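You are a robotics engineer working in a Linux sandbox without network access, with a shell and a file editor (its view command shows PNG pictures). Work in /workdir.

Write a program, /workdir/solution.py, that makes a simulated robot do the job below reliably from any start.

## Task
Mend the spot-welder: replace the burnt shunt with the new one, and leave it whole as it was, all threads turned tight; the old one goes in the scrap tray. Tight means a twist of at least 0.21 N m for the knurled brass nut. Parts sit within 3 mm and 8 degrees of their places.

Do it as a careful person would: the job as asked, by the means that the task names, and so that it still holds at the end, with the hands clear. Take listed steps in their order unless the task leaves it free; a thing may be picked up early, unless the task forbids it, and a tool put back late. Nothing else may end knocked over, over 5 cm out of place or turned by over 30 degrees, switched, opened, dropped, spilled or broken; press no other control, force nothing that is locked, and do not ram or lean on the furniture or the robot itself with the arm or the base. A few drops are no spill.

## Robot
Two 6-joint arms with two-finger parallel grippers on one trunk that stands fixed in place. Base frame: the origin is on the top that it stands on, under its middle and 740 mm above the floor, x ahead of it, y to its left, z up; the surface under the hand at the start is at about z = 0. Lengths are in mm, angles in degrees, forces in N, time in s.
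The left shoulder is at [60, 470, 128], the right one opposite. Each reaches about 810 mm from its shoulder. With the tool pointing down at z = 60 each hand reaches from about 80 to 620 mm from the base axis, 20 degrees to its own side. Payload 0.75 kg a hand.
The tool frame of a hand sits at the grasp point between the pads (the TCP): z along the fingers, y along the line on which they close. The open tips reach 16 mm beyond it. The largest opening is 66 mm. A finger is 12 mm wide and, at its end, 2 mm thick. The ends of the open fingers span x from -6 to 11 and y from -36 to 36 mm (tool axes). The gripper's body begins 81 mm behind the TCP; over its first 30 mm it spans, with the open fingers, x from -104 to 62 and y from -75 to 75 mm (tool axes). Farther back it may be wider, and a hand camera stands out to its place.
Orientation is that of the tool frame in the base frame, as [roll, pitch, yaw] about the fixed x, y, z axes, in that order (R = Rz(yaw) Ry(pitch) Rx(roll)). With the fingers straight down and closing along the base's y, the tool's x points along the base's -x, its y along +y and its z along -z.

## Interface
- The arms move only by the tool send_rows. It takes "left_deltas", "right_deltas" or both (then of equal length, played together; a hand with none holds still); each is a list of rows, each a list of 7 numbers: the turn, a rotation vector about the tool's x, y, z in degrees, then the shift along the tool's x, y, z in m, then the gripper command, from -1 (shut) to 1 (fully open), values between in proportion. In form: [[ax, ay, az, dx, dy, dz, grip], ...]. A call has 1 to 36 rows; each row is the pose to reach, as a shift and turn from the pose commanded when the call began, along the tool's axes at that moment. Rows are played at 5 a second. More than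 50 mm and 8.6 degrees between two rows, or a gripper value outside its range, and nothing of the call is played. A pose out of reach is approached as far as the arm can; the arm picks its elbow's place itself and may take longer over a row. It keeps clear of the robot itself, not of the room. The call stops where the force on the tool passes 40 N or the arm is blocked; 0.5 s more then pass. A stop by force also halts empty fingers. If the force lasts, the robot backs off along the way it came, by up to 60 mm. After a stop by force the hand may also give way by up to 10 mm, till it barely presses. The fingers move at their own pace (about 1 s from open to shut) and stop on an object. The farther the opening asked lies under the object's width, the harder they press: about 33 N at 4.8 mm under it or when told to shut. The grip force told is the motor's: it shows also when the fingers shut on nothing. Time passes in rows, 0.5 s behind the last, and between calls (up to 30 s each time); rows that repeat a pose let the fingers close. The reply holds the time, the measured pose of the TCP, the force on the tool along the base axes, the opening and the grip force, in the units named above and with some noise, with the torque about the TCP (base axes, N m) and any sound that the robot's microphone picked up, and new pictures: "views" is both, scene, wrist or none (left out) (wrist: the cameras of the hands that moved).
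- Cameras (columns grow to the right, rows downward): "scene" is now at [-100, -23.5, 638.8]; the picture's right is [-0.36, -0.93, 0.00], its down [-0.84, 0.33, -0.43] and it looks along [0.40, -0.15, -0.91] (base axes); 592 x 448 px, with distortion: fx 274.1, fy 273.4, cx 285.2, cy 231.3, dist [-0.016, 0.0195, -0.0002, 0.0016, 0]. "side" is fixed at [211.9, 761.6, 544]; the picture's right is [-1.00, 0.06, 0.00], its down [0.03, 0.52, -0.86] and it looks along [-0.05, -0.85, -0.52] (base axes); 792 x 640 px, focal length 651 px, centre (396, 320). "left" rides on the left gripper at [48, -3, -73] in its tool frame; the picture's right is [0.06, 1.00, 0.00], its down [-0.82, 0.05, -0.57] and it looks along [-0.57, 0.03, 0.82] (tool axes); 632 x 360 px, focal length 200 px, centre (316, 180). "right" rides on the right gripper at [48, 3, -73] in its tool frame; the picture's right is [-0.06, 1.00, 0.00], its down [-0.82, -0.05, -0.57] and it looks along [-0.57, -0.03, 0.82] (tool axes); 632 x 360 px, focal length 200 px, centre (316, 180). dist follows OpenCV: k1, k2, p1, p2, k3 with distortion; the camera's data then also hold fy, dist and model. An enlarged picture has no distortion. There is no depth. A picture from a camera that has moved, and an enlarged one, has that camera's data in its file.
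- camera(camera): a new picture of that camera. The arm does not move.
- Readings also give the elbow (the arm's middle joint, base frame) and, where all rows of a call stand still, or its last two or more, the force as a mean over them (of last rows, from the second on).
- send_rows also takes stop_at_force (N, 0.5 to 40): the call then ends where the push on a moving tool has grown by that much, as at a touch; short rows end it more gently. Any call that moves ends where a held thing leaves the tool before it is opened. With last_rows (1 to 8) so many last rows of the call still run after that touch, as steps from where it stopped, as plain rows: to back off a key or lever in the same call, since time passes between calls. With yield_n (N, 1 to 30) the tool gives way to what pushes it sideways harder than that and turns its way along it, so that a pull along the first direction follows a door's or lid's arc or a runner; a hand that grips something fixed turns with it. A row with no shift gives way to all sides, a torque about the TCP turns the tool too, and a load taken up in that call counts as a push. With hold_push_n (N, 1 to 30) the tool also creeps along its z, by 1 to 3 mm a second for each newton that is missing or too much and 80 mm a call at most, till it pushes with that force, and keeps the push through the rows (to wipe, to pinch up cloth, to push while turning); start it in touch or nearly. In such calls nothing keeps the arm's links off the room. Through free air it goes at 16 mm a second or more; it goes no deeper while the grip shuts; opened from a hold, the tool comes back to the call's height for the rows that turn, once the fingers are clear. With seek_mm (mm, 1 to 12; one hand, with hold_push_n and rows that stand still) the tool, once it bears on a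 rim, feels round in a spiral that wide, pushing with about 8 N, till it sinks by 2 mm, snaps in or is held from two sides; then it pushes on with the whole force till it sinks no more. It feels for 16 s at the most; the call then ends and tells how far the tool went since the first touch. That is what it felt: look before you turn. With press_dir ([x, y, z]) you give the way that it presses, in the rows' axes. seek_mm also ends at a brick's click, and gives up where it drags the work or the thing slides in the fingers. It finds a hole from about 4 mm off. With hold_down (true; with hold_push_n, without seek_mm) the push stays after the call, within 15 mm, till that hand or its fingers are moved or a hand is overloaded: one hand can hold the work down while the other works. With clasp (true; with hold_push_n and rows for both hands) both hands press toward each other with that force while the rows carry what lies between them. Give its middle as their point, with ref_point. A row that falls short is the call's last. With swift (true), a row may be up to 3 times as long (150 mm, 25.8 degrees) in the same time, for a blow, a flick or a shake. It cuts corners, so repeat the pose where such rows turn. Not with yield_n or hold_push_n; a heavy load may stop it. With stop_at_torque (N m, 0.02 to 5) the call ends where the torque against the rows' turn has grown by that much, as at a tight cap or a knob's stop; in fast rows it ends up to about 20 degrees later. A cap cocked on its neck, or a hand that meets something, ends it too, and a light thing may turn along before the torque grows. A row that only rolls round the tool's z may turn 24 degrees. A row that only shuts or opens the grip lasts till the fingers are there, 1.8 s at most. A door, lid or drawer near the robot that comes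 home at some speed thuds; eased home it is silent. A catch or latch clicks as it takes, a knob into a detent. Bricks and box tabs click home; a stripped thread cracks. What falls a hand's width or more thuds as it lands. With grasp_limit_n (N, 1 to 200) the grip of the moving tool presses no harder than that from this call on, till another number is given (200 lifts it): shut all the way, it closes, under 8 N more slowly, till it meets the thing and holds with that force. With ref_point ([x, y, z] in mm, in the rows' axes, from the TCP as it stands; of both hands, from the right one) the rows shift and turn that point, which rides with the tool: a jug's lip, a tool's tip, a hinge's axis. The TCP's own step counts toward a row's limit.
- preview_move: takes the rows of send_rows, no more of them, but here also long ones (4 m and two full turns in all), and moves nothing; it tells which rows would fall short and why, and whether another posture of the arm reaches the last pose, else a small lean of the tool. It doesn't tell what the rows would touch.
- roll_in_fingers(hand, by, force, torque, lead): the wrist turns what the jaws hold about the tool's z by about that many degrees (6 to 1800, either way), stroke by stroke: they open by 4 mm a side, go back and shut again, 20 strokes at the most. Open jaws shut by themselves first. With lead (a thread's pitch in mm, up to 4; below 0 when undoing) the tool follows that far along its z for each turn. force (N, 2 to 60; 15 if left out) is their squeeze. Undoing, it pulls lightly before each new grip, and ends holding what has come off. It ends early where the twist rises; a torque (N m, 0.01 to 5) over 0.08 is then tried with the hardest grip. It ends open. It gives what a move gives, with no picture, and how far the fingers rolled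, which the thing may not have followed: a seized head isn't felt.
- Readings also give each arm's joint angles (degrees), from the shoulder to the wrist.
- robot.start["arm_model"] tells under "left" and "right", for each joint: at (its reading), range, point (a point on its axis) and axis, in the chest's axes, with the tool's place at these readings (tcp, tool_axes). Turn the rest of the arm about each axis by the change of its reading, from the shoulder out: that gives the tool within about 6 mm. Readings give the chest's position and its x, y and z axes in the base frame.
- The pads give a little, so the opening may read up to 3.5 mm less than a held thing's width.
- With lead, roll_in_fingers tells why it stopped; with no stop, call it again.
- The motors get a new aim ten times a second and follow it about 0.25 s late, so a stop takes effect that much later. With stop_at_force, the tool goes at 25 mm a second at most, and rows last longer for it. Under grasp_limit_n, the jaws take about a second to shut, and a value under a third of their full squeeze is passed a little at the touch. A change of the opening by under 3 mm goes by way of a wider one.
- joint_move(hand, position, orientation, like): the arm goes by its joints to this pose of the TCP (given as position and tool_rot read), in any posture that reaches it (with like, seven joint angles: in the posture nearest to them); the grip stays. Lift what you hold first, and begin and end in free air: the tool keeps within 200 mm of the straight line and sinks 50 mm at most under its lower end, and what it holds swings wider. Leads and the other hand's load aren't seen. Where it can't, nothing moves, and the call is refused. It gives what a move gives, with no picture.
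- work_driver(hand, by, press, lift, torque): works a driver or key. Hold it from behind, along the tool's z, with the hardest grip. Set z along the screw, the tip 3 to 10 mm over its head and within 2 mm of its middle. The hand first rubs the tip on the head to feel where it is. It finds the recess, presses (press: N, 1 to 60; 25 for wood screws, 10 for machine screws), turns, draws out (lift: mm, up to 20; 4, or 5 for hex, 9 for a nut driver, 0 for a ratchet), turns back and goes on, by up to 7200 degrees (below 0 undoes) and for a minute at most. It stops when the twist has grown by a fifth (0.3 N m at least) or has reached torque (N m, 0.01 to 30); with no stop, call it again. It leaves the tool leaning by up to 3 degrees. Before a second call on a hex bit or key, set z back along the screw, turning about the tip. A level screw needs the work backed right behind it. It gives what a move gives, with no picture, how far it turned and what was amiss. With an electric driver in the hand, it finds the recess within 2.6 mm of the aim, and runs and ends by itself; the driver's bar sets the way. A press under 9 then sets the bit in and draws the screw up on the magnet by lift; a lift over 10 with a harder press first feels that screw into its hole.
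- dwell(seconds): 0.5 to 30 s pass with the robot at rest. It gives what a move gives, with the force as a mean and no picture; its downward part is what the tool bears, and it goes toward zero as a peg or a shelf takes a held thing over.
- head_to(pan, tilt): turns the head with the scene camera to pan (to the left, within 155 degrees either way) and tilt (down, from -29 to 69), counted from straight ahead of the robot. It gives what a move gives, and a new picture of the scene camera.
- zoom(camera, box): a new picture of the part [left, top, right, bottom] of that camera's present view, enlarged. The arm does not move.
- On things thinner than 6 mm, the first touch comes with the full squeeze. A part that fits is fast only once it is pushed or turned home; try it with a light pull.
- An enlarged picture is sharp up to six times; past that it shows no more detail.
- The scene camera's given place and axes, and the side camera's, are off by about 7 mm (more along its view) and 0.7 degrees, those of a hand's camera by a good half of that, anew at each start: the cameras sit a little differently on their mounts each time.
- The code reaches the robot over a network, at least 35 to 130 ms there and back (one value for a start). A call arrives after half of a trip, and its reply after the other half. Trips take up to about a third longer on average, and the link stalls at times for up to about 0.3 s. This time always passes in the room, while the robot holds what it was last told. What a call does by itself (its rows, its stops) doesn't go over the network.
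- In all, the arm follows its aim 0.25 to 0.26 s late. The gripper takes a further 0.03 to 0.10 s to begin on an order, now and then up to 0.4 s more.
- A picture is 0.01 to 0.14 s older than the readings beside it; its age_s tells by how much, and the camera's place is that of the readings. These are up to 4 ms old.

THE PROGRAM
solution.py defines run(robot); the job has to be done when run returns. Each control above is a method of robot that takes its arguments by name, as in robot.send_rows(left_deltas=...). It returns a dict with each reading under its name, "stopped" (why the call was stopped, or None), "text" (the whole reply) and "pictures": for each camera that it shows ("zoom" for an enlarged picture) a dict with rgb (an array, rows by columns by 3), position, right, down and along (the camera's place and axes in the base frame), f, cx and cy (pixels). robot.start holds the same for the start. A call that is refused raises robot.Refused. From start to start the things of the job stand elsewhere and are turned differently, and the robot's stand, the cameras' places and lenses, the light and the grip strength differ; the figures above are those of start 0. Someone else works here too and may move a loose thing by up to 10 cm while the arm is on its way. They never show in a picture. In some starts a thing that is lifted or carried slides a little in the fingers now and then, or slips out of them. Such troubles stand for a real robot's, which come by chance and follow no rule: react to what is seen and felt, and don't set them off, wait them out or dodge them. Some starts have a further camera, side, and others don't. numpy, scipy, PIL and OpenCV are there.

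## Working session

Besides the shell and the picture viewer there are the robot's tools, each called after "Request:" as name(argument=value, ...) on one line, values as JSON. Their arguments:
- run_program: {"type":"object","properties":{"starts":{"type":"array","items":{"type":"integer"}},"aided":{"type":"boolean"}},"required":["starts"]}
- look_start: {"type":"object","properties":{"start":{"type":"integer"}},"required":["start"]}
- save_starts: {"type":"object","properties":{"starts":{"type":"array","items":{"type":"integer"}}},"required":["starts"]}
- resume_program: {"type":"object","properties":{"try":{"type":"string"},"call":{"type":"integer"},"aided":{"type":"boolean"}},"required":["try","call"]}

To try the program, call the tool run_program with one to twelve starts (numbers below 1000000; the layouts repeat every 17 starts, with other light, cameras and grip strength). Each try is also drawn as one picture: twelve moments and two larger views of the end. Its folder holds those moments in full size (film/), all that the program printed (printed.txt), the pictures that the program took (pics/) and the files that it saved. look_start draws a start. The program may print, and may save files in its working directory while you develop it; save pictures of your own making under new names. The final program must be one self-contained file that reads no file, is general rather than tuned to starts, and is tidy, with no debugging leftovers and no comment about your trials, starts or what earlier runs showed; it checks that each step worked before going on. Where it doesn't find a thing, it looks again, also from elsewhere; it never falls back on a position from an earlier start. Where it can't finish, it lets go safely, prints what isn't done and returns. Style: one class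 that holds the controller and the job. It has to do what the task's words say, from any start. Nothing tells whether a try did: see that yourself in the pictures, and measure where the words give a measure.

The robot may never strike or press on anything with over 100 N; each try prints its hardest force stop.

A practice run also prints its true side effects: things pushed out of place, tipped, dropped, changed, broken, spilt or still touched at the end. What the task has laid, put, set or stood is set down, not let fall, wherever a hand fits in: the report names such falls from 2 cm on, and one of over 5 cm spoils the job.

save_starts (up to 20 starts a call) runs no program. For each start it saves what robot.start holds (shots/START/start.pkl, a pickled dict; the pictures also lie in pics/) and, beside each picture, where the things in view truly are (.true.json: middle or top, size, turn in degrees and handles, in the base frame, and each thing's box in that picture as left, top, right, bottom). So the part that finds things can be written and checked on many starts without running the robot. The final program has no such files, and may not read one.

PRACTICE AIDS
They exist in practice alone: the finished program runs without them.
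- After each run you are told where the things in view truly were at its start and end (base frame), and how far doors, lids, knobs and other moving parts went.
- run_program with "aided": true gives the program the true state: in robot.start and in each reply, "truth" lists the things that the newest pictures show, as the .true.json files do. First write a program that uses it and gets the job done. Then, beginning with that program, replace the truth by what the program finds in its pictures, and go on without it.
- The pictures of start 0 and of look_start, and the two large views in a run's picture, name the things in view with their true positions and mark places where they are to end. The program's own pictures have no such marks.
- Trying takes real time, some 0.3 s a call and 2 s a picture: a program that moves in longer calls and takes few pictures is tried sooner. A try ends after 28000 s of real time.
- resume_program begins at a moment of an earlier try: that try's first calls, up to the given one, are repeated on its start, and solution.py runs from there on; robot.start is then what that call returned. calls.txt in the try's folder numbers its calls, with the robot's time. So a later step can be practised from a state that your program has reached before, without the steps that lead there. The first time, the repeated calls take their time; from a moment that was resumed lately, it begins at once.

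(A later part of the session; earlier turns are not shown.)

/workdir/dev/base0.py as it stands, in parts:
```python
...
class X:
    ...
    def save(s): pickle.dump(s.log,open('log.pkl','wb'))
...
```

Request:
run_program(starts=[2016,2017,2018,2019,2020,2021,2022])

```text
start 2016: the program ran to its end; ended at 1160 s after 678 calls; force stops 0; side effects: none; picture: runs/028_start2016/film.png
truly, at the start (base frame, mm): new shunt middle [379.0, 302.0, 26.0], turned 26.0 degrees; pressure collar middle [263.0, 55.0, 74.0], turned -90.0 degrees; pressure collar middle [263.0, -75.0, 74.0], turned -90.0 degrees; knurled brass nut middle [263.0, 55.0, 88.0], turned -90.0 degrees; knurled brass nut middle [263.0, -75.0, 88.0], turned -90.0 degrees; burnt shunt middle [263.0, -10.0, 88.0], turned -90.0 degrees; scrap tray top [303.0, -365.0, 4.0], turned -90.0 degrees; leaflet middle [552.0, -15.0, 133.0], turned -85.0 degrees; scrap tray middle [303.0, -365.0, 15.0], turned -90.0 degrees
truly, at the end (base frame, mm): new shunt middle [264.0, -11.0, 88.0], turned 90.0 degrees; pressure collar middle [264.0, 54.0, 73.0], turned -31.0 degrees; pressure collar middle [263.0, -75.0, 73.0], turned -148.0 degrees; knurled brass nut middle [263.0, 55.0, 87.0], turned -74.0 degrees; knurled brass nut middle [263.0, -75.0, 87.0], turned 76.0 degrees; burnt shunt middle [305.0, -364.0, 30.0], turned 0.0 degrees; scrap tray top [303.0, -365.0, 4.0], turned -90.0 degrees; scrap tray middle [303.0, -365.0, 15.0], turned -90.0 degrees; mug middle [588.0, -480.0, 48.0], turned 50.0 degrees; dust mask middle [588.0, 460.0, 32.0], turned -70.0 degrees
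The welder is mended; the left nut took 0.37 N m, the right nut took 0.39 N m

start 2017: the program ran to its end; ended at 1170 s after 682 calls; force stops 0; side effects: none; picture: runs/028_start2017/film.png
truly, at the start (base frame, mm): new shunt middle [329.0, 432.0, 26.0], turned -135.0 degrees; pressure collar middle [213.0, 105.0, 74.0], turned -90.0 degrees; pressure collar middle [213.0, -25.0, 74.0], turned -90.0 degrees; knurled brass nut middle [213.0, 105.0, 88.0], turned -90.0 degrees; knurled brass nut middle [213.0, -25.0, 88.0], turned -90.0 degrees; burnt shunt middle [213.0, 40.0, 88.0], turned -90.0 degrees; scrap tray top [253.0, -315.0, 4.0], turned -90.0 degrees; leaflet middle [539.0, -3.0, 133.0], turned -92.0 degrees; scrap tray middle [253.0, -315.0, 15.0], turned -90.0 degrees; mug middle [538.0, -430.0, 48.0], turned 50.0 degrees
truly, at the end (base frame, mm): new shunt middle [213.0, 39.0, 88.0], turned -90.0 degrees; pressure collar middle [213.0, 104.0, 73.0], turned -31.0 degrees; pressure collar middle [213.0, -24.0, 73.0], turned -146.0 degrees; knurled brass nut middle [213.0, 105.0, 87.0], turned -59.0 degrees; knurled brass nut middle [213.0, -25.0, 87.0], turned 114.0 degrees; burnt shunt middle [255.0, -314.0, 30.0], turned 0.0 degrees; scrap tray top [253.0, -315.0, 4.0], turned -90.0 degrees; scrap tray middle [253.0, -315.0, 15.0], turned -90.0 degrees; mug middle [538.0, -430.0, 48.0], turned 50.0 degrees; dust mask middle [538.0, 510.0, 32.0], turned -70.0 degrees
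The welder is mended; the left nut took 0.36 N m, the right nut took 0.40 N m

start 2018: the program ran to its end; ended at 1228 s after 710 calls; force stops 0; side effects: none; picture: runs/028_start2018/film.png
truly, at the start (base frame, mm): new shunt middle [231.0, 393.0, 26.0], turned -157.0 degrees; pressure collar middle [263.0, 55.0, 74.0], turned -90.0 degrees; pressure collar middle [263.0, -75.0, 74.0], turned -90.0 degrees; knurled brass nut middle [263.0, 55.0, 88.0], turned -90.0 degrees; knurled brass nut middle [263.0, -75.0, 88.0], turned -90.0 degrees; burnt shunt middle [263.0, -10.0, 88.0], turned -90.0 degrees; scrap tray top [303.0, -365.0, 4.0], turned -90.0 degrees; leaflet middle [591.0, 46.0, 133.0], turned -79.0 degrees; scrap tray middle [303.0, -365.0, 15.0], turned -90.0 degrees
truly, at the end (base frame, mm): new shunt middle [263.0, -9.0, 88.0], turned -90.0 degrees; pressure collar middle [264.0, 54.0, 73.0], turned -32.0 degrees; pressure collar middle [263.0, -75.0, 73.0], turned -148.0 degrees; knurled brass nut middle [263.0, 55.0, 87.0], turned -60.0 degrees; knurled brass nut middle [263.0, -75.0, 87.0], turned -18.0 degrees; burnt shunt middle [304.0, -365.0, 30.0], turned 0.0 degrees; scrap tray top [303.0, -365.0, 4.0], turned -90.0 degrees; scrap tray middle [303.0, -365.0, 15.0], turned -90.0 degrees; mug middle [588.0, -480.0, 48.0], turned 50.0 degrees; dust mask middle [588.0, 460.0, 32.0], turned -70.0 degrees
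The welder is mended; the left nut took 0.36 N m, the right nut took 0.34 N m

start 2019: the program ran to its end; ended at 1752 s after 1031 calls; force stops 0; side effects: none; picture: runs/028_start2019/film.png
truly, at the start (base frame, mm): new shunt middle [403.0, 354.0, 26.0], turned 94.0 degrees; pressure collar middle [263.0, 55.0, 74.0], turned -90.0 degrees; pressure collar middle [263.0, -75.0, 74.0], turned -90.0 degrees; knurled brass nut middle [263.0, 55.0, 88.0], turned -90.0 degrees; knurled brass nut middle [263.0, -75.0, 88.0], turned -90.0 degrees; burnt shunt middle [263.0, -10.0, 88.0], turned -90.0 degrees; scrap tray top [303.0, -365.0, 4.0], turned -90.0 degrees; leaflet middle [576.0, -67.0, 133.0], turned -76.0 degrees; scrap tray middle [303.0, -365.0, 15.0], turned -90.0 degrees
truly, at the end (base frame, mm): new shunt middle [264.0, -10.0, 88.0], turned -90.0 degrees; pressure collar middle [264.0, 55.0, 73.0], turned -31.0 degrees; pressure collar middle [263.0, -74.0, 73.0], turned -148.0 degrees; knurled brass nut middle [263.0, 55.0, 87.0], turned -67.0 degrees; knurled brass nut middle [263.0, -75.0, 87.0], turned 83.0 degrees; burnt shunt middle [303.0, -366.0, 30.0], turned 0.0 degrees; scrap tray top [303.0, -365.0, 4.0], turned -90.0 degrees; scrap tray middle [303.0, -365.0, 15.0], turned -90.0 degrees; mug middle [588.0, -480.0, 48.0], turned 50.0 degrees; dust mask middle [588.0, 460.0, 32.0], turned -70.0 degrees
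Starting the step over, as the left nut is not where it was.
Starting the step over, as the left nut is not where it was.
Starting the step over, as the left nut does not run down its thread.
The welder is mended; the left nut took 0.40 N m, the right nut took 0.35 N m

start 2020: the program ran to its end; ended at 1223 s after 709 calls; force stops 0; side effects: none; picture: runs/028_start2020/film.png
truly, at the start (base frame, mm): new shunt middle [232.0, 431.0, 26.0], turned 88.0 degrees; pressure collar middle [213.0, 105.0, 74.0], turned -90.0 degrees; pressure collar middle [213.0, -25.0, 74.0], turned -90.0 degrees; knurled brass nut middle [213.0, 105.0, 88.0], turned -90.0 degrees; knurled brass nut middle [213.0, -25.0, 88.0], turned -90.0 degrees; burnt shunt middle [213.0, 40.0, 88.0], turned -90.0 degrees; scrap tray top [253.0, -315.0, 4.0], turned -90.0 degrees; leaflet middle [581.0, 11.0, 133.0], turned -88.0 degrees; scrap tray middle [253.0, -315.0, 15.0], turned -90.0 degrees; dust mask middle [538.0, 510.0, 32.0], turned -70.0 degrees; mug middle [538.0, -430.0, 48.0], turned 50.0 degrees
truly, at the end (base frame, mm): new shunt middle [213.0, 40.0, 88.0], turned 90.0 degrees; pressure collar middle [214.0, 105.0, 73.0], turned -33.0 degrees; pressure collar middle [213.0, -24.0, 73.0], turned -148.0 degrees; knurled brass nut middle [213.0, 105.0, 87.0], turned -59.0 degrees; knurled brass nut middle [213.0, -25.0, 87.0], turned 63.0 degrees; burnt shunt middle [254.0, -315.0, 30.0], turned 0.0 degrees; scrap tray top [253.0, -315.0, 4.0], turned -90.0 degrees; scrap tray middle [253.0, -315.0, 15.0], turned -90.0 degrees; mug middle [538.0, -430.0, 48.0], turned 50.0 degrees; dust mask middle [538.0, 510.0, 32.0], turned -70.0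 degrees
The welder is mended; the left nut took 0.38 N m, the right nut took 0.37 N m

start 2021: the program ran to its end; ended at 1158 s after 685 calls; force stops 0; side effects: none; picture: runs/028_start2021/film.png
truly, at the start (base frame, mm): new shunt middle [72.0, 258.0, 26.0], turned 123.0 degrees; pressure collar middle [263.0, 105.0, 74.0], turned -90.0 degrees; pressure collar middle [263.0, -25.0, 74.0], turned -90.0 degrees; knurled brass nut middle [263.0, 105.0, 88.0], turned -90.0 degrees; knurled brass nut middle [263.0, -25.0, 88.0], turned -90.0 degrees; burnt shunt middle [263.0, 40.0, 88.0], turned -90.0 degrees; scrap tray top [303.0, -315.0, 4.0], turned -90.0 degrees; leaflet middle [556.0, 15.0, 133.0], turned -82.0 degrees; scrap tray middle [303.0, -315.0, 15.0], turned -90.0 degrees
truly, at the end (base frame, mm): new shunt middle [263.0, 39.0, 88.0], turned 90.0 degrees; pressure collar middle [263.0, 104.0, 73.0], turned -33.0 degrees; pressure collar middle [264.0, -24.0, 73.0], turned -147.0 degrees; knurled brass nut middle [263.0, 105.0, 87.0], turned -119.0 degrees; knurled brass nut middle [263.0, -25.0, 87.0], turned 79.0 degrees; burnt shunt middle [303.0, -314.0, 30.0], turned 0.0 degrees; scrap tray top [303.0, -315.0, 4.0], turned -90.0 degrees; scrap tray middle [303.0, -315.0, 15.0], turned -90.0 degrees; mug middle [588.0, -430.0, 48.0], turned 50.0 degrees; dust mask middle [588.0, 510.0, 32.0], turned -70.0 degrees
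The welder is mended; the left nut took 0.35 N m, the right nut took 0.36 N m

start 2022: the program ran to its end; ended at 1231 s after 706 calls; force stops 0; side effects: none; picture: runs/028_start2022/film.png
truly, at the start (base frame, mm): new shunt middle [301.0, 408.0, 26.0], turned 11.0 degrees; pressure collar middle [213.0, 105.0, 74.0], turned -90.0 degrees; pressure collar middle [213.0, -25.0, 74.0], turned -90.0 degrees; knurled brass nut middle [213.0, 105.0, 88.0], turned -90.0 degrees; knurled brass nut middle [213.0, -25.0, 88.0], turned -90.0 degrees; burnt shunt middle [213.0, 40.0, 88.0], turned -90.0 degrees; scrap tray top [253.0, -315.0, 4.0], turned -90.0 degrees; leaflet middle [558.0, -90.0, 133.0], turned -101.0 degrees; scrap tray middle [253.0, -315.0, 15.0], turned -90.0 degrees; dust mask middle [538.0, 510.0, 32.0], turned -70.0 degrees; mug middle [538.0, -430.0, 48.0], turned 50.0 degrees
truly, at the end (base frame, mm): new shunt middle [213.0, 39.0, 88.0], turned 90.0 degrees; pressure collar middle [214.0, 104.0, 73.0], turned -9.0 degrees; pressure collar middle [213.0, -25.0, 73.0], turned -147.0 degrees; knurled brass nut middle [213.0, 105.0, 87.0], turned -63.0 degrees; knurled brass nut middle [213.0, -25.0, 87.0], turned 99.0 degrees; burnt shunt middle [255.0, -314.0, 30.0], turned 0.0 degrees; scrap tray top [253.0, -315.0, 4.0], turned -90.0 degrees; scrap tray middle [253.0, -315.0, 15.0], turned -90.0 degrees; mug middle [538.0, -430.0, 48.0], turned 50.0 degrees; dust mask middle [538.0, 510.0, 32.0], turned -70.0 degrees
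Starting the step over, as the left collar is not where it was.
The welder is mended; the left nut took 0.34 N m, the right nut took 0.46 N m
```

View /workdir/runs/028_start2019/film.png

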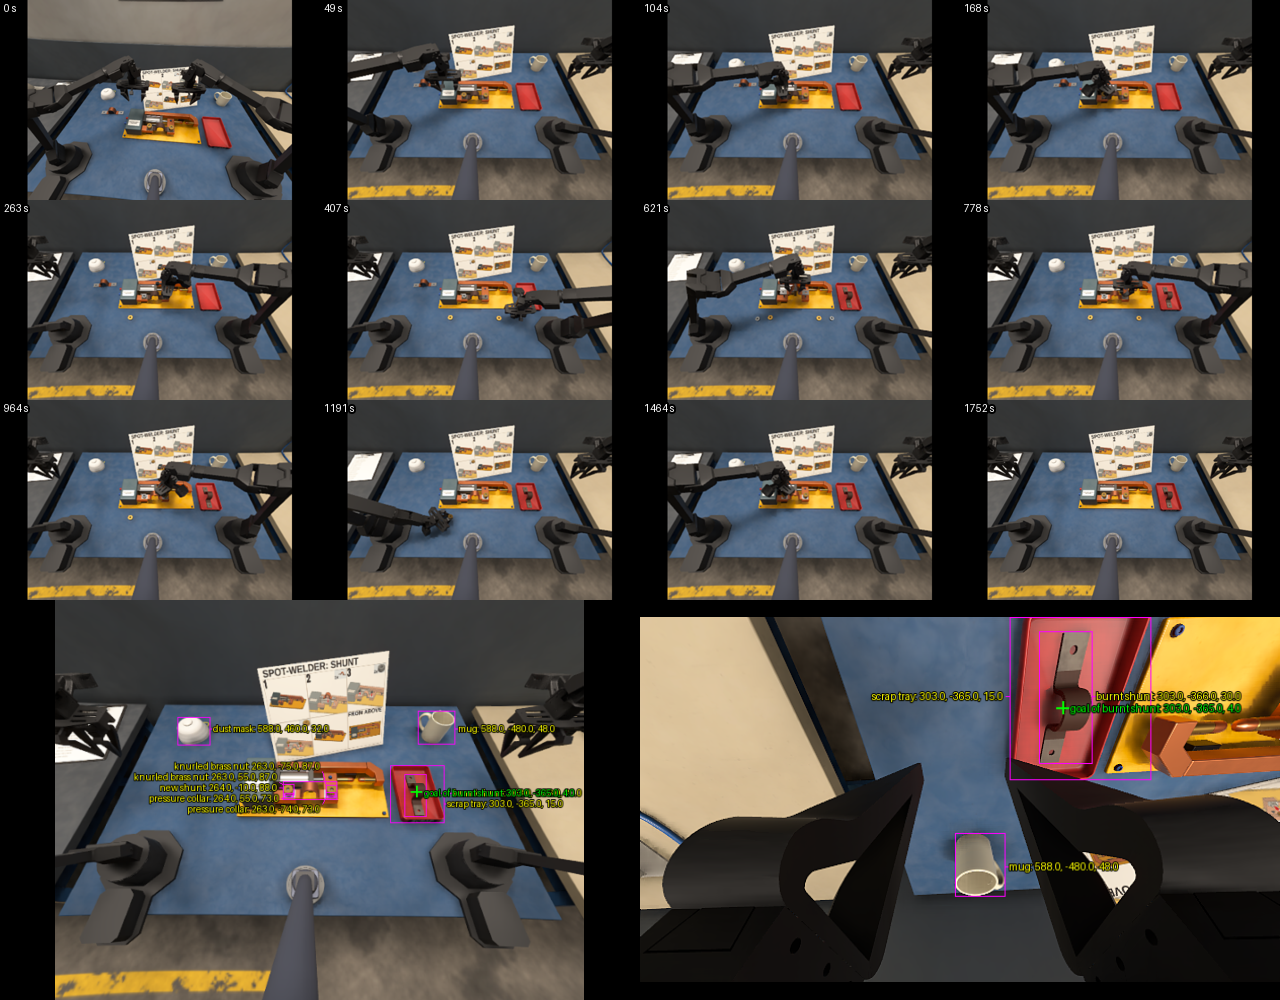

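```bash
cd /workdir && ls runs/028_start2019 runs/028_start2019/film && cat runs/028_start2019/printed.txt && ls runs/028_start2019/pics | wc -l && ls runs/028_start2019/pics | grep png | tr '\n' ' ' | head -c 5000; echo; head -5 runs/028_start2019/calls.txt
```

```text
runs/028_start2019:
calls.txt
film
film.png
pics
printed.txt
solution.py

runs/028_start2019/film:
00_0s.png
01_49s.png
02_104s.png
03_168s.png
04_263s.png
05_407s.png
06_621s.png
07_778s.png
08_964s.png
09_1191s.png
10_1464s.png
11_1752s.png
Starting the step over, as the left nut is not where it was.
Starting the step over, as the left nut is not where it was.
Starting the step over, as the left nut does not run down its thread.
The welder is mended; the left nut took 0.40 N m, the right nut took 0.35 N m
458
000_left.png 000_right.png 000_scene.png 000_side.png 005_scene.png 006_zoom.png 007_zoom.png 008_zoom.png 009_zoom.png 010_zoom.png 013_zoom.png 014_zoom.png 017_zoom.png 020_zoom.png 022_zoom.png 025_zoom.png 026_zoom.png 029_zoom.png 030_zoom.png 032_zoom.png 035_zoom.png 037_zoom.png 040_zoom.png 045_zoom.png 049_zoom.png 050_zoom.png 051_zoom.png 1000_zoom.png 1001_zoom.png 1002_zoom.png 1020_zoom.png 1022_zoom.png 1023_zoom.png 1024_zoom.png 1090_zoom.png 1093_zoom.png 1094_zoom.png 1095_zoom.png 120_zoom.png 121_zoom.png 126_zoom.png 127_zoom.png 135_zoom.png 141_zoom.png 146_zoom.png 150_zoom.png 151_zoom.png 152_zoom.png 213_zoom.png 214_zoom.png 220_zoom.png 221_zoom.png 228_zoom.png 234_zoom.png 238_zoom.png 240_zoom.png 252_zoom.png 253_zoom.png 258_zoom.png 259_zoom.png 266_zoom.png 272_zoom.png 276_zoom.png 278_zoom.png 291_zoom.png 292_zoom.png 296_zoom.png 297_zoom.png 305_zoom.png 310_zoom.png 311_zoom.png 315_zoom.png 320_zoom.png 350_zoom.png 354_zoom.png 356_zoom.png 357_zoom.png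 363_zoom.png 369_zoom.png 370_zoom.png 371_zoom.png 378_zoom.png 379_zoom.png 382_zoom.png 387_zoom.png 392_zoom.png 393_zoom.png 394_zoom.png 399_zoom.png 400_zoom.png 401_zoom.png 419_zoom.png 420_zoom.png 421_zoom.png 426_zoom.png 431_zoom.png 432_zoom.png 435_zoom.png 440_zoom.png 443_zoom.png 444_zoom.png 445_zoom.png 450_zoom.png 451_zoom.png 452_zoom.png 474_zoom.png 475_zoom.png 476_zoom.png 479_zoom.png 485_zoom.png 486_zoom.png 489_zoom.png 496_zoom.png 499_zoom.png 500_zoom.png 501_zoom.png 506_zoom.png 507_zoom.png 508_zoom.png 529_zoom.png 530_zoom.png 531_zoom.png 534_zoom.png 539_zoom.png 540_zoom.png 544_zoom.png 549_zoom.png 552_zoom.png 553_zoom.png 554_zoom.png 557_zoom.png 558_zoom.png 559_zoom.png 573_zoom.png 575_zoom.png 576_zoom.png 577_zoom.png 639_zoom.png 641_zoom.png 642_zoom.png 643_zoom.png 646_zoom.png 651_zoom.png 652_zoom.png 656_zoom.png 659_zoom.png 660_zoom.png 661_zoom.png 662_zoom.png 663_zoom.png 664_zoom.png 665_zoom.png 670_zoom.png 671_zoom.png 674_zoom.png 675_zoom.png 676_zoom.png 677_zoom.png 678_zoom.png 679_zoom.png 680_zoom.png 687_zoom.png 688_zoom.png 691_zoom.png 696_zoom.png 697_zoom.png 698_zoom.png 704_zoom.png 705_zoom.png 712_zoom.png 719_zoom.png 720_zoom.png 721_zoom.png 722_zoom.png 723_zoom.png 724_zoom.png 729_zoom.png 730_zoom.png 733_zoom.png 742_zoom.png 743_zoom.png 749_zoom.png 750_zoom.png 758_zoom.png 765_zoom.png 766_zoom.png 767_zoom.png 768_zoom.png 769_zoom.png 770_zoom.png 775_zoom.png 776_zoom.png 779_zoom.png 786_zoom.png 790_zoom.png 791_zoom.png 792_zoom.png 794_zoom.png 795_zoom.png 796_zoom.png 818_zoom.png 820_zoom.png 821_zoom.png 822_zoom.png 886_zoom.png 888_zoom.png 889_zoom.png 890_zoom.png 895_zoom.png 898_zoom.png 899_zoom.png 900_zoom.png 956_zoom.png 957_zoom.png 961_zoom.png 962_zoom.png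 969_zoom.png 974_zoom.png 975_zoom.png 976_zoom.png 977_zoom.png 978_zoom.png 983_zoom.png 984_zoom.png 987_zoom.png 993_zoom.png 996_zoom.png 997_zoom.png 998_zoom.png 
1 5.6 s send_rows
2 11.5 s send_rows
3 12.7 s head_to
4 12.8 s zoom
5 14.8 s zoom
```

```bash
cd /workdir && ls src && wc -l src/* && grep -n "not where it was\|does not run down" solution.py
```

```text
a_head.py
b_outline.py
c_vision.py
d_arm.py
e_see.py
f_hand.py
g_job.py
z_run.py
  196 src/a_head.py
  141 src/b_outline.py
  262 src/c_vision.py
  269 src/d_arm.py
  287 src/e_see.py
  319 src/f_hand.py
  160 src/g_job.py
    4 src/z_run.py
 1638 total
1378:            raise RuntimeError(f"the {part.name} is not where it was")
1386:        expect(self.look_at(arm, part, 4, least=0.3), f"the {part.name} is not where it was")
1558:        expect(self.look_at(arm, tray, 8) or self.look_at(None, tray, 20), "the scrap tray is not where it was")
1584:            raise RuntimeError(f"the {nut.name} does not run down its thread")
```

```bash
cd /workdir && python3 - <<'E'
from PIL import Image, ImageDraw
ids=[642,643,646,651,652,656,659,660,661,662,663,664,665,670,671,674,675,676,677,678,679,680,687,688,691,696,697,698,704,705,712,719,720,721,722,723,724,729,730,733,742,743,749,750,758,765,766,767]
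W,H=200,170
im=Image.new('RGB',(W*8,H*6))
for k,i in enumerate(ids):
    p=Image.open(f'runs/028_start2019/pics/{i:03d}_zoom.png').convert('RGB'); p.thumbnail((W,H))
    d=ImageDraw.Draw(p); d.rectangle((0,0,26,12),fill='black'); d.text((2,0),str(i),fill='white')
    im.paste(p,((k%8)*W,(k//8)*H))
im.save('tmp/m2019a.png')
ids=[768,769,770,775,776,779,786,790,791,792,794,795,796,818,820,821,822,886,888,889,890,895,898,899,900,956,957,961,962,969,974,975,976,977,978,983,984,987,993,996,997,998,1000,1001,1002,1020,1022,1090]
im=Image.new('RGB',(W*8,H*6))
for k,i in enumerate(ids):
    p=Image.open(f'runs/028_start2019/pics/{i:03d}_zoom.png').convert('RGB'); p.thumbnail((W,H))
    d=ImageDraw.Draw(p); d.rectangle((0,0,26,12),fill='black'); d.text((2,0),str(i),fill='white')
    im.paste(p,((k%8)*W,(k//8)*H))
im.save('tmp/m2019b.png')
E
cat src/f_hand.py
```

```text
    # ------------------------------------------------------------ handling

    @staticmethod
    def lowest(arm, pose):
        """The height of the lowest point of the fingers or of their load."""
        if arm.load:
            return apply(pose @ arm.load.in_hand, part_hull(arm.load.shape))[:, 2].min()
        return apply(pose, (0, 0, TIP))[2]

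    def aloft(self, arm, pose):
        """The pose, raised till the hand clears the welder and all on it, and drawn in as far as the arm needs."""
        tops = [apply(place, corners(low, high))[:, 2].max() for place, low, high in self.blockers(but=arm.load)]
        pose = raised(pose, max(0.0, CRUISE - pose[2, 3], max(tops + [STUD_TOP]) + 15 - self.lowest(arm, pose)))
        way = backed(pose, WRIST)[:3, 3] - arm.points[1]
        excess = norm(way[:2]) - np.sqrt((STRETCH - 4) ** 2 - way[2] ** 2)
        return frame((*unit(way[:2]) * -max(excess, 0), 0)) @ pose

    def travel(self, arm, goal):
        """Backs out, rises clear of the welder and goes to a pose above the goal."""
        tool = self.tool(arm)
        if tool[2, 3] < STUD_TOP + TIP and tilt(tool) < 170 and self.solve(arm, backed(tool, 25)) is not None:
            self.glide(arm, backed(tool, 25))
        above = self.aloft(arm, self.tool(arm))
        if self.tool(arm)[2, 3] < above[2, 3] - 8:
            self.glide(arm, above)
        self.swing(arm, self.aloft(arm, goal))

    def rest(self, arm):
        """Takes the arm out of the other's way and out of the head's view."""
        if not arm.resting:
            self.travel(arm, downward((280, 500 * arm.side, 240)))
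            arm.resting = True

    def other(self, arm):
        return self.right if arm is self.left else self.left

    def held(self, arm):
        """Where the load is."""
        return self.tool(arm) @ arm.load.in_hand

    @staticmethod
    def holding(arm, pose):
        """Where the tool has to be for its load to have this pose."""
        in_hand = arm.load.in_hand
        if arm.load.shape.round and tilt(in_hand) > 176:
            in_hand = downward(in_hand[:3, 3])
        return pose @ inv(in_hand)

    def within_reach(self, arm, goal):
        """Whether the hand can work at a pose and come there from above, with some way to spare in the wrist."""
        near = backed(goal, 45)
        for pose in (goal, near, raised(goal, CRUISE + 20 - goal[2, 3])):
            joints = self.solve(arm, pose)
            if joints is None or not 20 < joints[4] < 120 or abs(joints[5]) > 168:
                return False
        return all(self.solve(arm, pose) is not None for pose in (raised(near, 20), self.aloft(arm, near)))

    def clearance(self, part, goal, opening):
        """How near a hand that comes for a part along its own axis gets to anything else."""
        points = np.vstack([apply(backed(goal, by), hand_hull(opening)) for by in (0, 22, 45)])
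        return gap(points, self.surroundings(but=part))

    def close_on(self, part, width):
        """Shuts the fingers on a part and makes sure that they hold something that wide."""
        arm = part.arm
        self.set_grip(arm, 0)
        if not -5 < self.width(arm) - width < 2.5:
            self.set_grip(arm, width + 12)
            raise RuntimeError(f"the fingers missed the {part.name}")
        arm.load, part.in_hand, part.well_held = part, inv(self.tool(arm)) @ part.pose, True

    def let_go(self, arm):
        arm.load.pose, arm.load = self.held(arm), None
        self.set_grip(arm, self.width(arm) + 12)

    def slide(self, arm, place, height, step):
        """Moves the load straight up or down to a height above a place, step by step, till something holds it back.

        Gives the height that it has come to.
        """
        now, stalls = self.held(arm)[2, 3] - place[2, 3], 0
        sense, weight = np.sign(height - now), 2.5 * (arm.load.shape is SHUNT)
        for _ in range(40):
            resistance = -sense * (self.state[arm.name + "_ft_force"][2] + weight)
            if (height - now) * sense < 1.5 or stalls > 4 or resistance > (24, 12, 8)[min(stalls, 2)]:
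                break
            aim = raised(place, now + sense * (step + 1.5 * stalls))
            self.glide(arm, self.holding(arm, aim), pace=2.5, touching=True)
            before, now = now, self.held(arm)[2, 3] - place[2, 3]
            stalls = stalls + 1 if (now - before) * sense < 1.0 else 0
        return now

    def lower(self, arm, place):
        """Lowers the load till it bears on something. Gives how far it then is above the place."""
        if self.held(arm)[2, 3] > place[2, 3] + 10:
            self.slide(arm, place, 7, 6)
        return self.slide(arm, place, -12, 3)

    def set_down(self, arm, place):
        """Puts the load down on a place below it and lets go."""
        self.glide(arm, self.holding(arm, raised(place, 40)))
        self.sight(arm)
        self.check_hold(arm)
        self.settle(arm, self.holding(arm, raised(place, 11)), 2.0, 3.0)
        expect(self.lower(arm, place) < 9, f"something is in the way of the {arm.load.name}")
        self.check_hold(arm)
        self.let_go(arm)

    def slip_on(self, part):
        """Puts the part in the hand over the end of its stud or studs."""
        arm, rim = part.arm, raised(part.seat, STUD_TOP - part.shape.seat)
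        self.travel(arm, self.holding(arm, raised(rim, 20)))
        self.sight(arm, part.seat[:3, 3])
        for shift in ((0, 0), (0, 0), (1.5, 0), (-1.5, 0), (0, 1.5), (0, -1.5), (3, 0), (-3, 0)):
            self.check_hold(arm)
            self.settle(arm, self.holding(arm, raised(rim, 9)), 1.2, 2.0)
            self.sight(arm, part.seat[:3, 3])
            self.check_hold(arm)
            aim = frame((*shift, 0)) @ rim
            self.settle(arm, self.holding(arm, raised(aim, 3.5)), 0.55, 1.5)
            if self.slide(arm, aim, -5.5, 4.5) > -3:
                self.stir(arm, 4.0)
                self.slide(arm, aim, -5.5, 4.5)
            part.on_stud = self.held(arm)[2, 3] < STUD_TOP - 3
            if part.on_stud:
                return
        raise RuntimeError(f"the {part.name} does not go onto its stud")

    def free_place(self, arm):
        """The handiest pose for the load on a bare spot of the bench, as nearly upright as the hand can bring it.

        A part that is the other hand's to work with is laid between the two.
        """
        part, lying = arm.load, levelled(righted(arm.load.in_hand), 10)
        hull, bench = apply(lying, part_hull(part.shape)), apply(self.welder, CELLS)[..., :2]
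        lying = frame((*-hull.mean(0)[:2], -hull[:, 2].min())) @ lying
        handy = apply(self.welder, (-90, 150 * arm.side, 0))[:2] * (1, arm is part.owner)
        usable = (norm(bench, axis=-1) > 125) & (CELLS[..., 0] < 200) & ~ON_PLATE
        if arm is part.owner:
            usable &= (norm(bench, axis=-1) > 165) & (CELLS[..., 1] * arm.side > 30)
        for _ in range(2):
            bare = (bench_map(self.picture(), self.welder, self.obstacles()) < 0) & ~ON_PLATE
            room = cv2.distanceTransform(cv2.medianBlur(bare.astype(np.uint8), 3), cv2.DIST_L2, 5)
            room = CELL * room - part.shape.half[1]
            cost, free = norm(bench - handy, axis=-1) + 8 * np.maximum(45 - room, 0), usable & (room > 15)
            spots = CELLS[free][np.argsort(cost[free])][:4000:20]
            for (x, y, _), yaw in itertools.product(spots, (0, -40, 40, -80, 80, -130, 130, 180)):
                place = self.welder @ level((x, y, 0), yaw * arm.side) @ lying
                goal = self.holding(arm, place)
                if self.clearance(part, raised(goal, 20), 66) > 12 and self.within_reach(arm, goal):
                    if arm is part.owner or self.within_reach(part.owner, goal):
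                        return place
            self.rest(arm)
        raise RuntimeError("there is no room on the bench")

    def proper_holds(self, part):
        """The grips to work with, best first: the tool's pose in the part's frame, and the width between the pads."""
        shape = part.shape
        if shape.round:
            return [(downward((0, 0, shape.grip)), 2 * shape.half[0])]
        astride = [(downward((0, 0, shape.grip), 0, lean), 2 * shape.arch) for lean in (0, -8, -16, -24)]
        if part is self.spare:
            return [hold for hold in astride if self.within_reach(part.arm, part.seat @ hold[0])]
        return [(backed(downward((0, 0, shape.height - 5), 90 * part.arm.side * way, 20 * way), 8), 2 * shape.half[0])
                for way in (1, -1)] + astride

    def hold_at_seat(self, part):
        for pose, width in self.proper_holds(part):
            if self.within_reach(part.arm, part.seat @ pose):
                return pose, width
        raise RuntimeError(f"the seat of the {part.name} is out of reach")

    def grasps(self, part):
        """Every way to grip a loose part, with what speaks against it.

        Each part is the same when turned round, so a grasp also tells which way it is taken to lie.
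        """
        shape = part.shape
        holds = [(pose, width, 3.0 * rank, True) for rank, (pose, width) in enumerate(self.proper_holds(part))]
        for pose, width, depth in makeshift_holds(shape):
            askew = max(0.0, tilt(righted(inv(pose))) - np.degrees(6 / shape.half[1]))
            holds.append((pose, width, 150 + 2 * askew - 0.3 * tilt(pose) - 3 * depth, False))
        toward_welder = unit((self.welder - part.pose)[:2, 3] + (40, 0))
        for (pose, width, cost, proper), yaw in itertools.product(holds, range(0, 360, 15 if shape.round else 180)):
            place = part.pose @ level((0, 0, 0), yaw)
            tool = place @ pose
            slant = 180 - tilt(tool)
            if slant < 55:
                cost += 0.5 * slant + 10 * tool[:2, 0] @ toward_welder + 30 * abs(tool[2, 1])
                cost += sum(80 * np.exp(-(norm(offset(tool, failed)) / 30) ** 2) for failed in part.tried)
                for spare, margin, extra in ((15, 2.0, 0), (8, 1.0, 25), (6, -3.0, 250)):
                    yield SimpleNamespace(pose=pose, width=width, place=place, proper=proper,
                                          opening=min(width + spare, 66), margin=margin, cost=cost + extra)

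    def grasp_for(self, part):
        """The best grasp on a loose part that the hand has room and reach for; with none, the other hand is to try."""
        part.pose = self.grounded(part, part.pose, np.array([0, 0, 1]))
        for grasp in sorted(self.grasps(part), key=lambda each: each.cost):
            goal = grasp.place @ grasp.pose
            if self.clearance(part, goal, grasp.opening) > grasp.margin and self.within_reach(part.arm, goal):
                return grasp
        self.rest(part.arm)
        part.arm = self.other(part.arm)
        raise RuntimeError(f"the {part.name} is out of the {self.other(part.arm).name} hand's reach")

    def approach(self, part):
        """Brings the open hand near a loose part and measures where it lies. Gives the grasp."""
        arm = part.arm
        for _ in range(3):
            grasp = self.grasp_for(part)
            part.pose, near = grasp.place, backed(grasp.place @ grasp.pose, 45)
            self.travel(arm, near)
            self.set_grip(arm, grasp.opening)
            self.glide(arm, raised(near, 20))
            sighted, seen = self.sight(arm), self.look_at(arm, part, 20)
            goal = part.pose @ grasp.pose
            if not (sighted and seen) or self.clearance(part, goal, grasp.opening) > grasp.margin - 3:
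                break
        part.tried.append(goal)
        if not seen:
            part.refuted.append(part.pose)
            raise RuntimeError(f"the {part.name} is not where it was")
        return grasp

    def pick_up(self, part):
        """Takes up a loose part."""
        arm, grasp = part.arm, self.approach(part)
        self.settle(arm, backed(part.pose @ grasp.pose, 45), 2.5, 5)
        self.settle(arm, backed(part.pose @ grasp.pose, 18), 1.5, 3)
        expect(self.look_at(arm, part, 4, least=0.3), f"the {part.name} is not where it was")
        self.settle(arm, part.pose @ grasp.pose, 0.9)
        self.close_on(part, grasp.width)
        part.well_held = grasp.proper
        self.glide(arm, raised(backed(self.tool(arm), 20), 5), pace=4)
        part.tried, part.refuted = [], []

    def lift_off(self, part):
        """Draws a collar or a shunt off its stud or studs."""
        arm, (hold, width) = part.arm, self.hold_at_seat(part)
        self.travel(arm, part.seat @ hold)
        self.set_grip(arm, width + 13)
        self.sight(arm)
        self.settle(arm, raised(part.seat @ hold, 16), 1.5, 3)
        self.sight(arm)
        self.settle(arm, part.seat @ hold, 0.9)
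        part.pose = part.seat
        self.close_on(part, width)
        expect(self.draw_off(part, part.seat), f"the {part.name} sticks on its stud")

    def draw_off(self, part, seat):
        """Pulls lightly on the part in the hand. Tells whether it came clear of its stud."""
        stud = STUD_TOP - seat[2, 3]
        part.on_stud = self.slide(part.arm, seat, stud + 7, 6) < stud + 3
        return not part.on_stud

    # ------------------------------------------------------------ threads

    @staticmethod
    def stroke_left(arm, sense):
        """How far the hand can still roll clockwise (sense 1) or the other way (sense -1, then below 0)."""
        return arm.side * arm.command[5] + sense * STROKE / 2

    def twist(self, arm):
        return self.state[arm.name + "_torque"][2]

    def regrip(self, nut, height, sense):
        """Winds the open hand back for a full stroke in that sense, and grips the nut at that height."""
        arm = nut.arm
        if arm.load:
            self.let_go(arm)
        self.urge(arm, 0, self.stroke_left(arm, -sense))
        nut.pose = level((*nut.seat[:2, 3], height), heading(self.tool(arm)) + 180)
        self.settle(arm, nut.pose @ downward((0, 0, NUT.grip)), 1.1, 1.5)
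        self.close_on(nut, 2 * NUT.half[0])

    def nut_height(self, nut):
        """Brings the open hand over a nut and measures how high it sits on its stud."""
        arm, above = nut.arm, nut.seat @ downward((0, 0, 48))
        if arm.load:
            self.let_go(arm)
        self.travel(arm, above)
        self.set_grip(arm, 2 * NUT.half[0] + 12)
        self.sight(arm)
        self.settle(arm, above, 1.5, 3)
        expect(self.look_on_stud(nut), f"the {nut.name} is not on its stud")
        return nut.pose[2, 3]

    def unscrew(self, nut):
        """Turns a nut till it comes off its stud."""
        arm, height = nut.arm, self.nut_height(nut)
        for stroke in range(12):
            self.regrip(nut, height, -1)
            if stroke or height < THREAD_END - LEAD:
                self.urge(arm, 4, -STROKE)
                height = min(height + LEAD, THREAD_END)
            if height > THREAD_END - LEAD and self.draw_off(nut, level(nut.seat[:3, 3], heading(self.held(arm)))):
                return
        raise RuntimeError(f"the {nut.name} does not come off")

    def screw_down(self, nut):
        """Turns a nut till the twist rises. Gives what the wrist read while it turned freely; None if it never rose."""
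        arm, height, running = nut.arm, self.nut_height(nut), []
        for _ in range(10):
            self.regrip(nut, height, 1)
            height = max(height - LEAD, NUT.seat)
            if not self.urge(arm, -3, STROKE, 18 if height > NUT.seat + 1.5 else 4.5, stop_at_torque=0.25):
                return max(np.median(running), 0.05) if running else 0.12
            running.append(self.twist(arm))
        return None

    def tighten(self, nut):
        """Screws a nut home and tightens it little by little. Gives the twist that it took."""
        friction, twists, best = self.screw_down(nut), [], 0.0
        while friction is not None and best < 1.6 * TIGHT and len(twists) < 30:
            self.urge(nut.arm, 0, 1.5)
            twists.append(self.twist(nut.arm) - friction)
            best = max(best, sum(twists[-3:]) / 3)
        return best
```

```bash
cd /workdir && cat src/g_job.py
```

```text
    # ------------------------------------------------------------ the job

    def survey(self):
        """Finds the things of the job and calibrates each arm against the welder."""
        self.rest(self.left)
        self.rest(self.right)
        self.find_welder()
        for part in self.parts:
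            part.seat = self.welder @ frame((0, STUD_Y * part.arm.side * part.shape.round, part.shape.seat))
            if part is not self.spare:
                part.pose, part.on_stud = part.seat, True
        for arm, loose in ((self.right, self.tray), (self.left, self.spare)):
            self.rest(self.other(arm))
            seen = self.spot(None, loose)
            self.calibrate(arm)
            if not seen:
                self.find(loose)

    def calibrate(self, arm):
        """Learns where a hand truly is, from views of the welder that all have to agree."""
        for shift in (0, 20, -20):
            arm.sightings.clear()
            for x, y, z, yaw in ((-30, 120, 200, 0), (-50, 160, 190, -20), (0, 65, 170, -35), (-70, 200, 200, 0)):
                view = self.welder @ downward((x + shift, y * arm.side, z), yaw * arm.side)
                if self.solve(arm, view) is not None:
                    self.swing(arm, view)
                    if not ((arm.sightings or self.calibrate_mount(arm)) and self.sight(arm)):
                        break
            if len(arm.sightings) > 2:
                return
        raise RuntimeError(f"the {arm.name} hand's camera does not make out the welder")

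    def grip(self, part):
        """Gets a part into the hand, from wherever it is. Tells whether it sits there fit to work with."""
        if not part.arm.load:
            if not part.on_stud:
                self.pick_up(part)
            elif part.shape is NUT:
                self.unscrew(part)
            else:
                self.lift_off(part)
        self.check_hold(part.arm)
        return part.well_held and (not part.shape.round or tilt(part.in_hand) > 172)

    def take(self, part):
        """Gets a part properly into the hand, by way of the bench if need be."""
        if not self.grip(part):
            self.lay_aside(part)
            expect(self.grip(part), f"the {part.name} sits askew in the fingers")

    def lay_aside(self, part):
        """Leaves a part upright on the bench. One that lies on its back is turned over in stages."""
        for _ in range(4):
            self.grip(part)
            place = self.free_place(part.arm)
            self.travel(part.arm, self.holding(part.arm, place))
            self.set_down(part.arm, place)
            part.pose = levelled(part.pose, 10)
            if tilt(part.pose) > 10:
                self.find(part)
            if tilt(part.pose) < 10:
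                return
        raise RuntimeError(f"the {part.name} does not come to lie upright")

    def in_tray(self, part):
        hull = apply(inv(self.tray.pose) @ part.pose, part_hull(part.shape))
        return (abs(hull[:, :2]) < TRAY.half).all() and hull[:, 2].max() < TRAY.floor + part.shape.height + 10

    def scrap(self, part):
        arm, tray = part.arm, self.tray
        if not self.look_at(None, tray, 20):
            self.find(tray)
        if self.in_tray(part) and not arm.load:
            return
        self.take(part)

        def ease(pose):
            goal = self.holding(arm, pose)
            return self.within_reach(arm, goal), self.solve(arm, self.aloft(arm, goal)) is not None

        tray.pose = max((level(tray.pose[:3, 3], heading(tray.pose) % 180 + yaw) for yaw in (0, 180)), key=ease)
        self.travel(arm, self.holding(arm, tray.pose))
        expect(self.look_at(arm, tray, 8) or self.look_at(None, tray, 20), "the scrap tray is not where it was")
        place = level((*tray.pose[:2, 3], TRAY.floor), heading(tray.pose))
        self.set_down(arm, place)
        self.rest(arm)
        seen = self.look_at(None, tray, 20) and self.look_at(None, part, 20, place)
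        expect(seen and self.in_tray(part), f"the {part.name} is not inside the tray")

    def put_on(self, part):
        arm = part.arm
        self.take(part)
        self.slip_on(part)
        if self.lower(arm, part.seat) > 5:
            self.stir(arm, 3.0)
            expect(self.lower(arm, part.seat) < 5, f"the {part.name} sticks on its stud")
        self.let_go(arm)
        self.glide(arm, raised(self.tool(arm), 35))
        expect(self.look_on_stud(part) and part.pose[2, 3] < part.shape.seat + 5, f"the {part.name} is not seated")

    def screw_on(self, nut):
        if not nut.on_stud:
            self.take(nut)
            self.slip_on(nut)
            self.urge(nut.arm, -2, self.stroke_left(nut.arm, 1))
        nut.twist = self.tighten(nut)
        if self.nut_height(nut) > NUT.seat + 3.5 or not nut.twist:
            self.lay_aside(nut)
            raise RuntimeError(f"the {nut.name} does not run down its thread")
        expect(nut.twist > 1.2 * TIGHT, f"the {nut.name} does not get tight")

    def see_through(self, action, part):
        """Does a step. Where it goes wrong, finds the part anew and starts over, unless the same keeps happening."""
        self.rest(self.left)
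        self.rest(self.right)
        self.scene_before, troubles = self.picture(), []
        while True:
            try:
                if part.arm.load and part.on_stud:
                    self.let_go(part.arm)
                if troubles and not part.arm.load:
                    self.find(part)
                if part.arm is not part.owner:
                    self.lay_aside(part)
                    self.rest(part.arm)
                    part.arm = part.owner
                return action(part)
            except (RuntimeError, self.robot.Refused) as trouble:
                troubles.append(str(trouble))
                if troubles.count(troubles[-1]) > 5:
                    raise
                print(f"Starting the step over, as {trouble}.")

    def withdraw(self):
        """Puts down what a hand still holds and takes both hands clear."""
        for arm in (self.left, self.right):
            with contextlib.suppress(RuntimeError, self.robot.Refused):
                if arm.load and arm.load.on_stud:
                    self.lower(arm, level(arm.load.seat[:3, 3], heading(self.held(arm))))
                    self.let_go(arm)
                elif arm.load:
                    self.lay_aside(arm.load)
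            with contextlib.suppress(RuntimeError, self.robot.Refused):
                self.rest(arm)

    def mend(self):
        steps = [(self.lay_aside, part) for part in self.nuts + self.collars[::-1]]
        steps += [(self.scrap, self.burnt), (self.put_on, self.spare)]
        steps += [(self.put_on, collar) for collar in self.collars] + [(self.screw_on, nut) for nut in self.nuts[::-1]]
        try:
            self.survey()
            while steps:
                self.see_through(*steps[0])
                del steps[0]
            print("The welder is mended;", ", ".join(f"the {nut.name} took {nut.twist:.2f} N m" for nut in self.nuts))
        except (RuntimeError, self.robot.Refused) as trouble:
            undone = ", ".join(f"{action.__name__.replace('_', ' ')} the {part.name}" for action, part in steps)
            print(f"Giving up, as {trouble}. Not done: {undone}.")
        self.withdraw()
```

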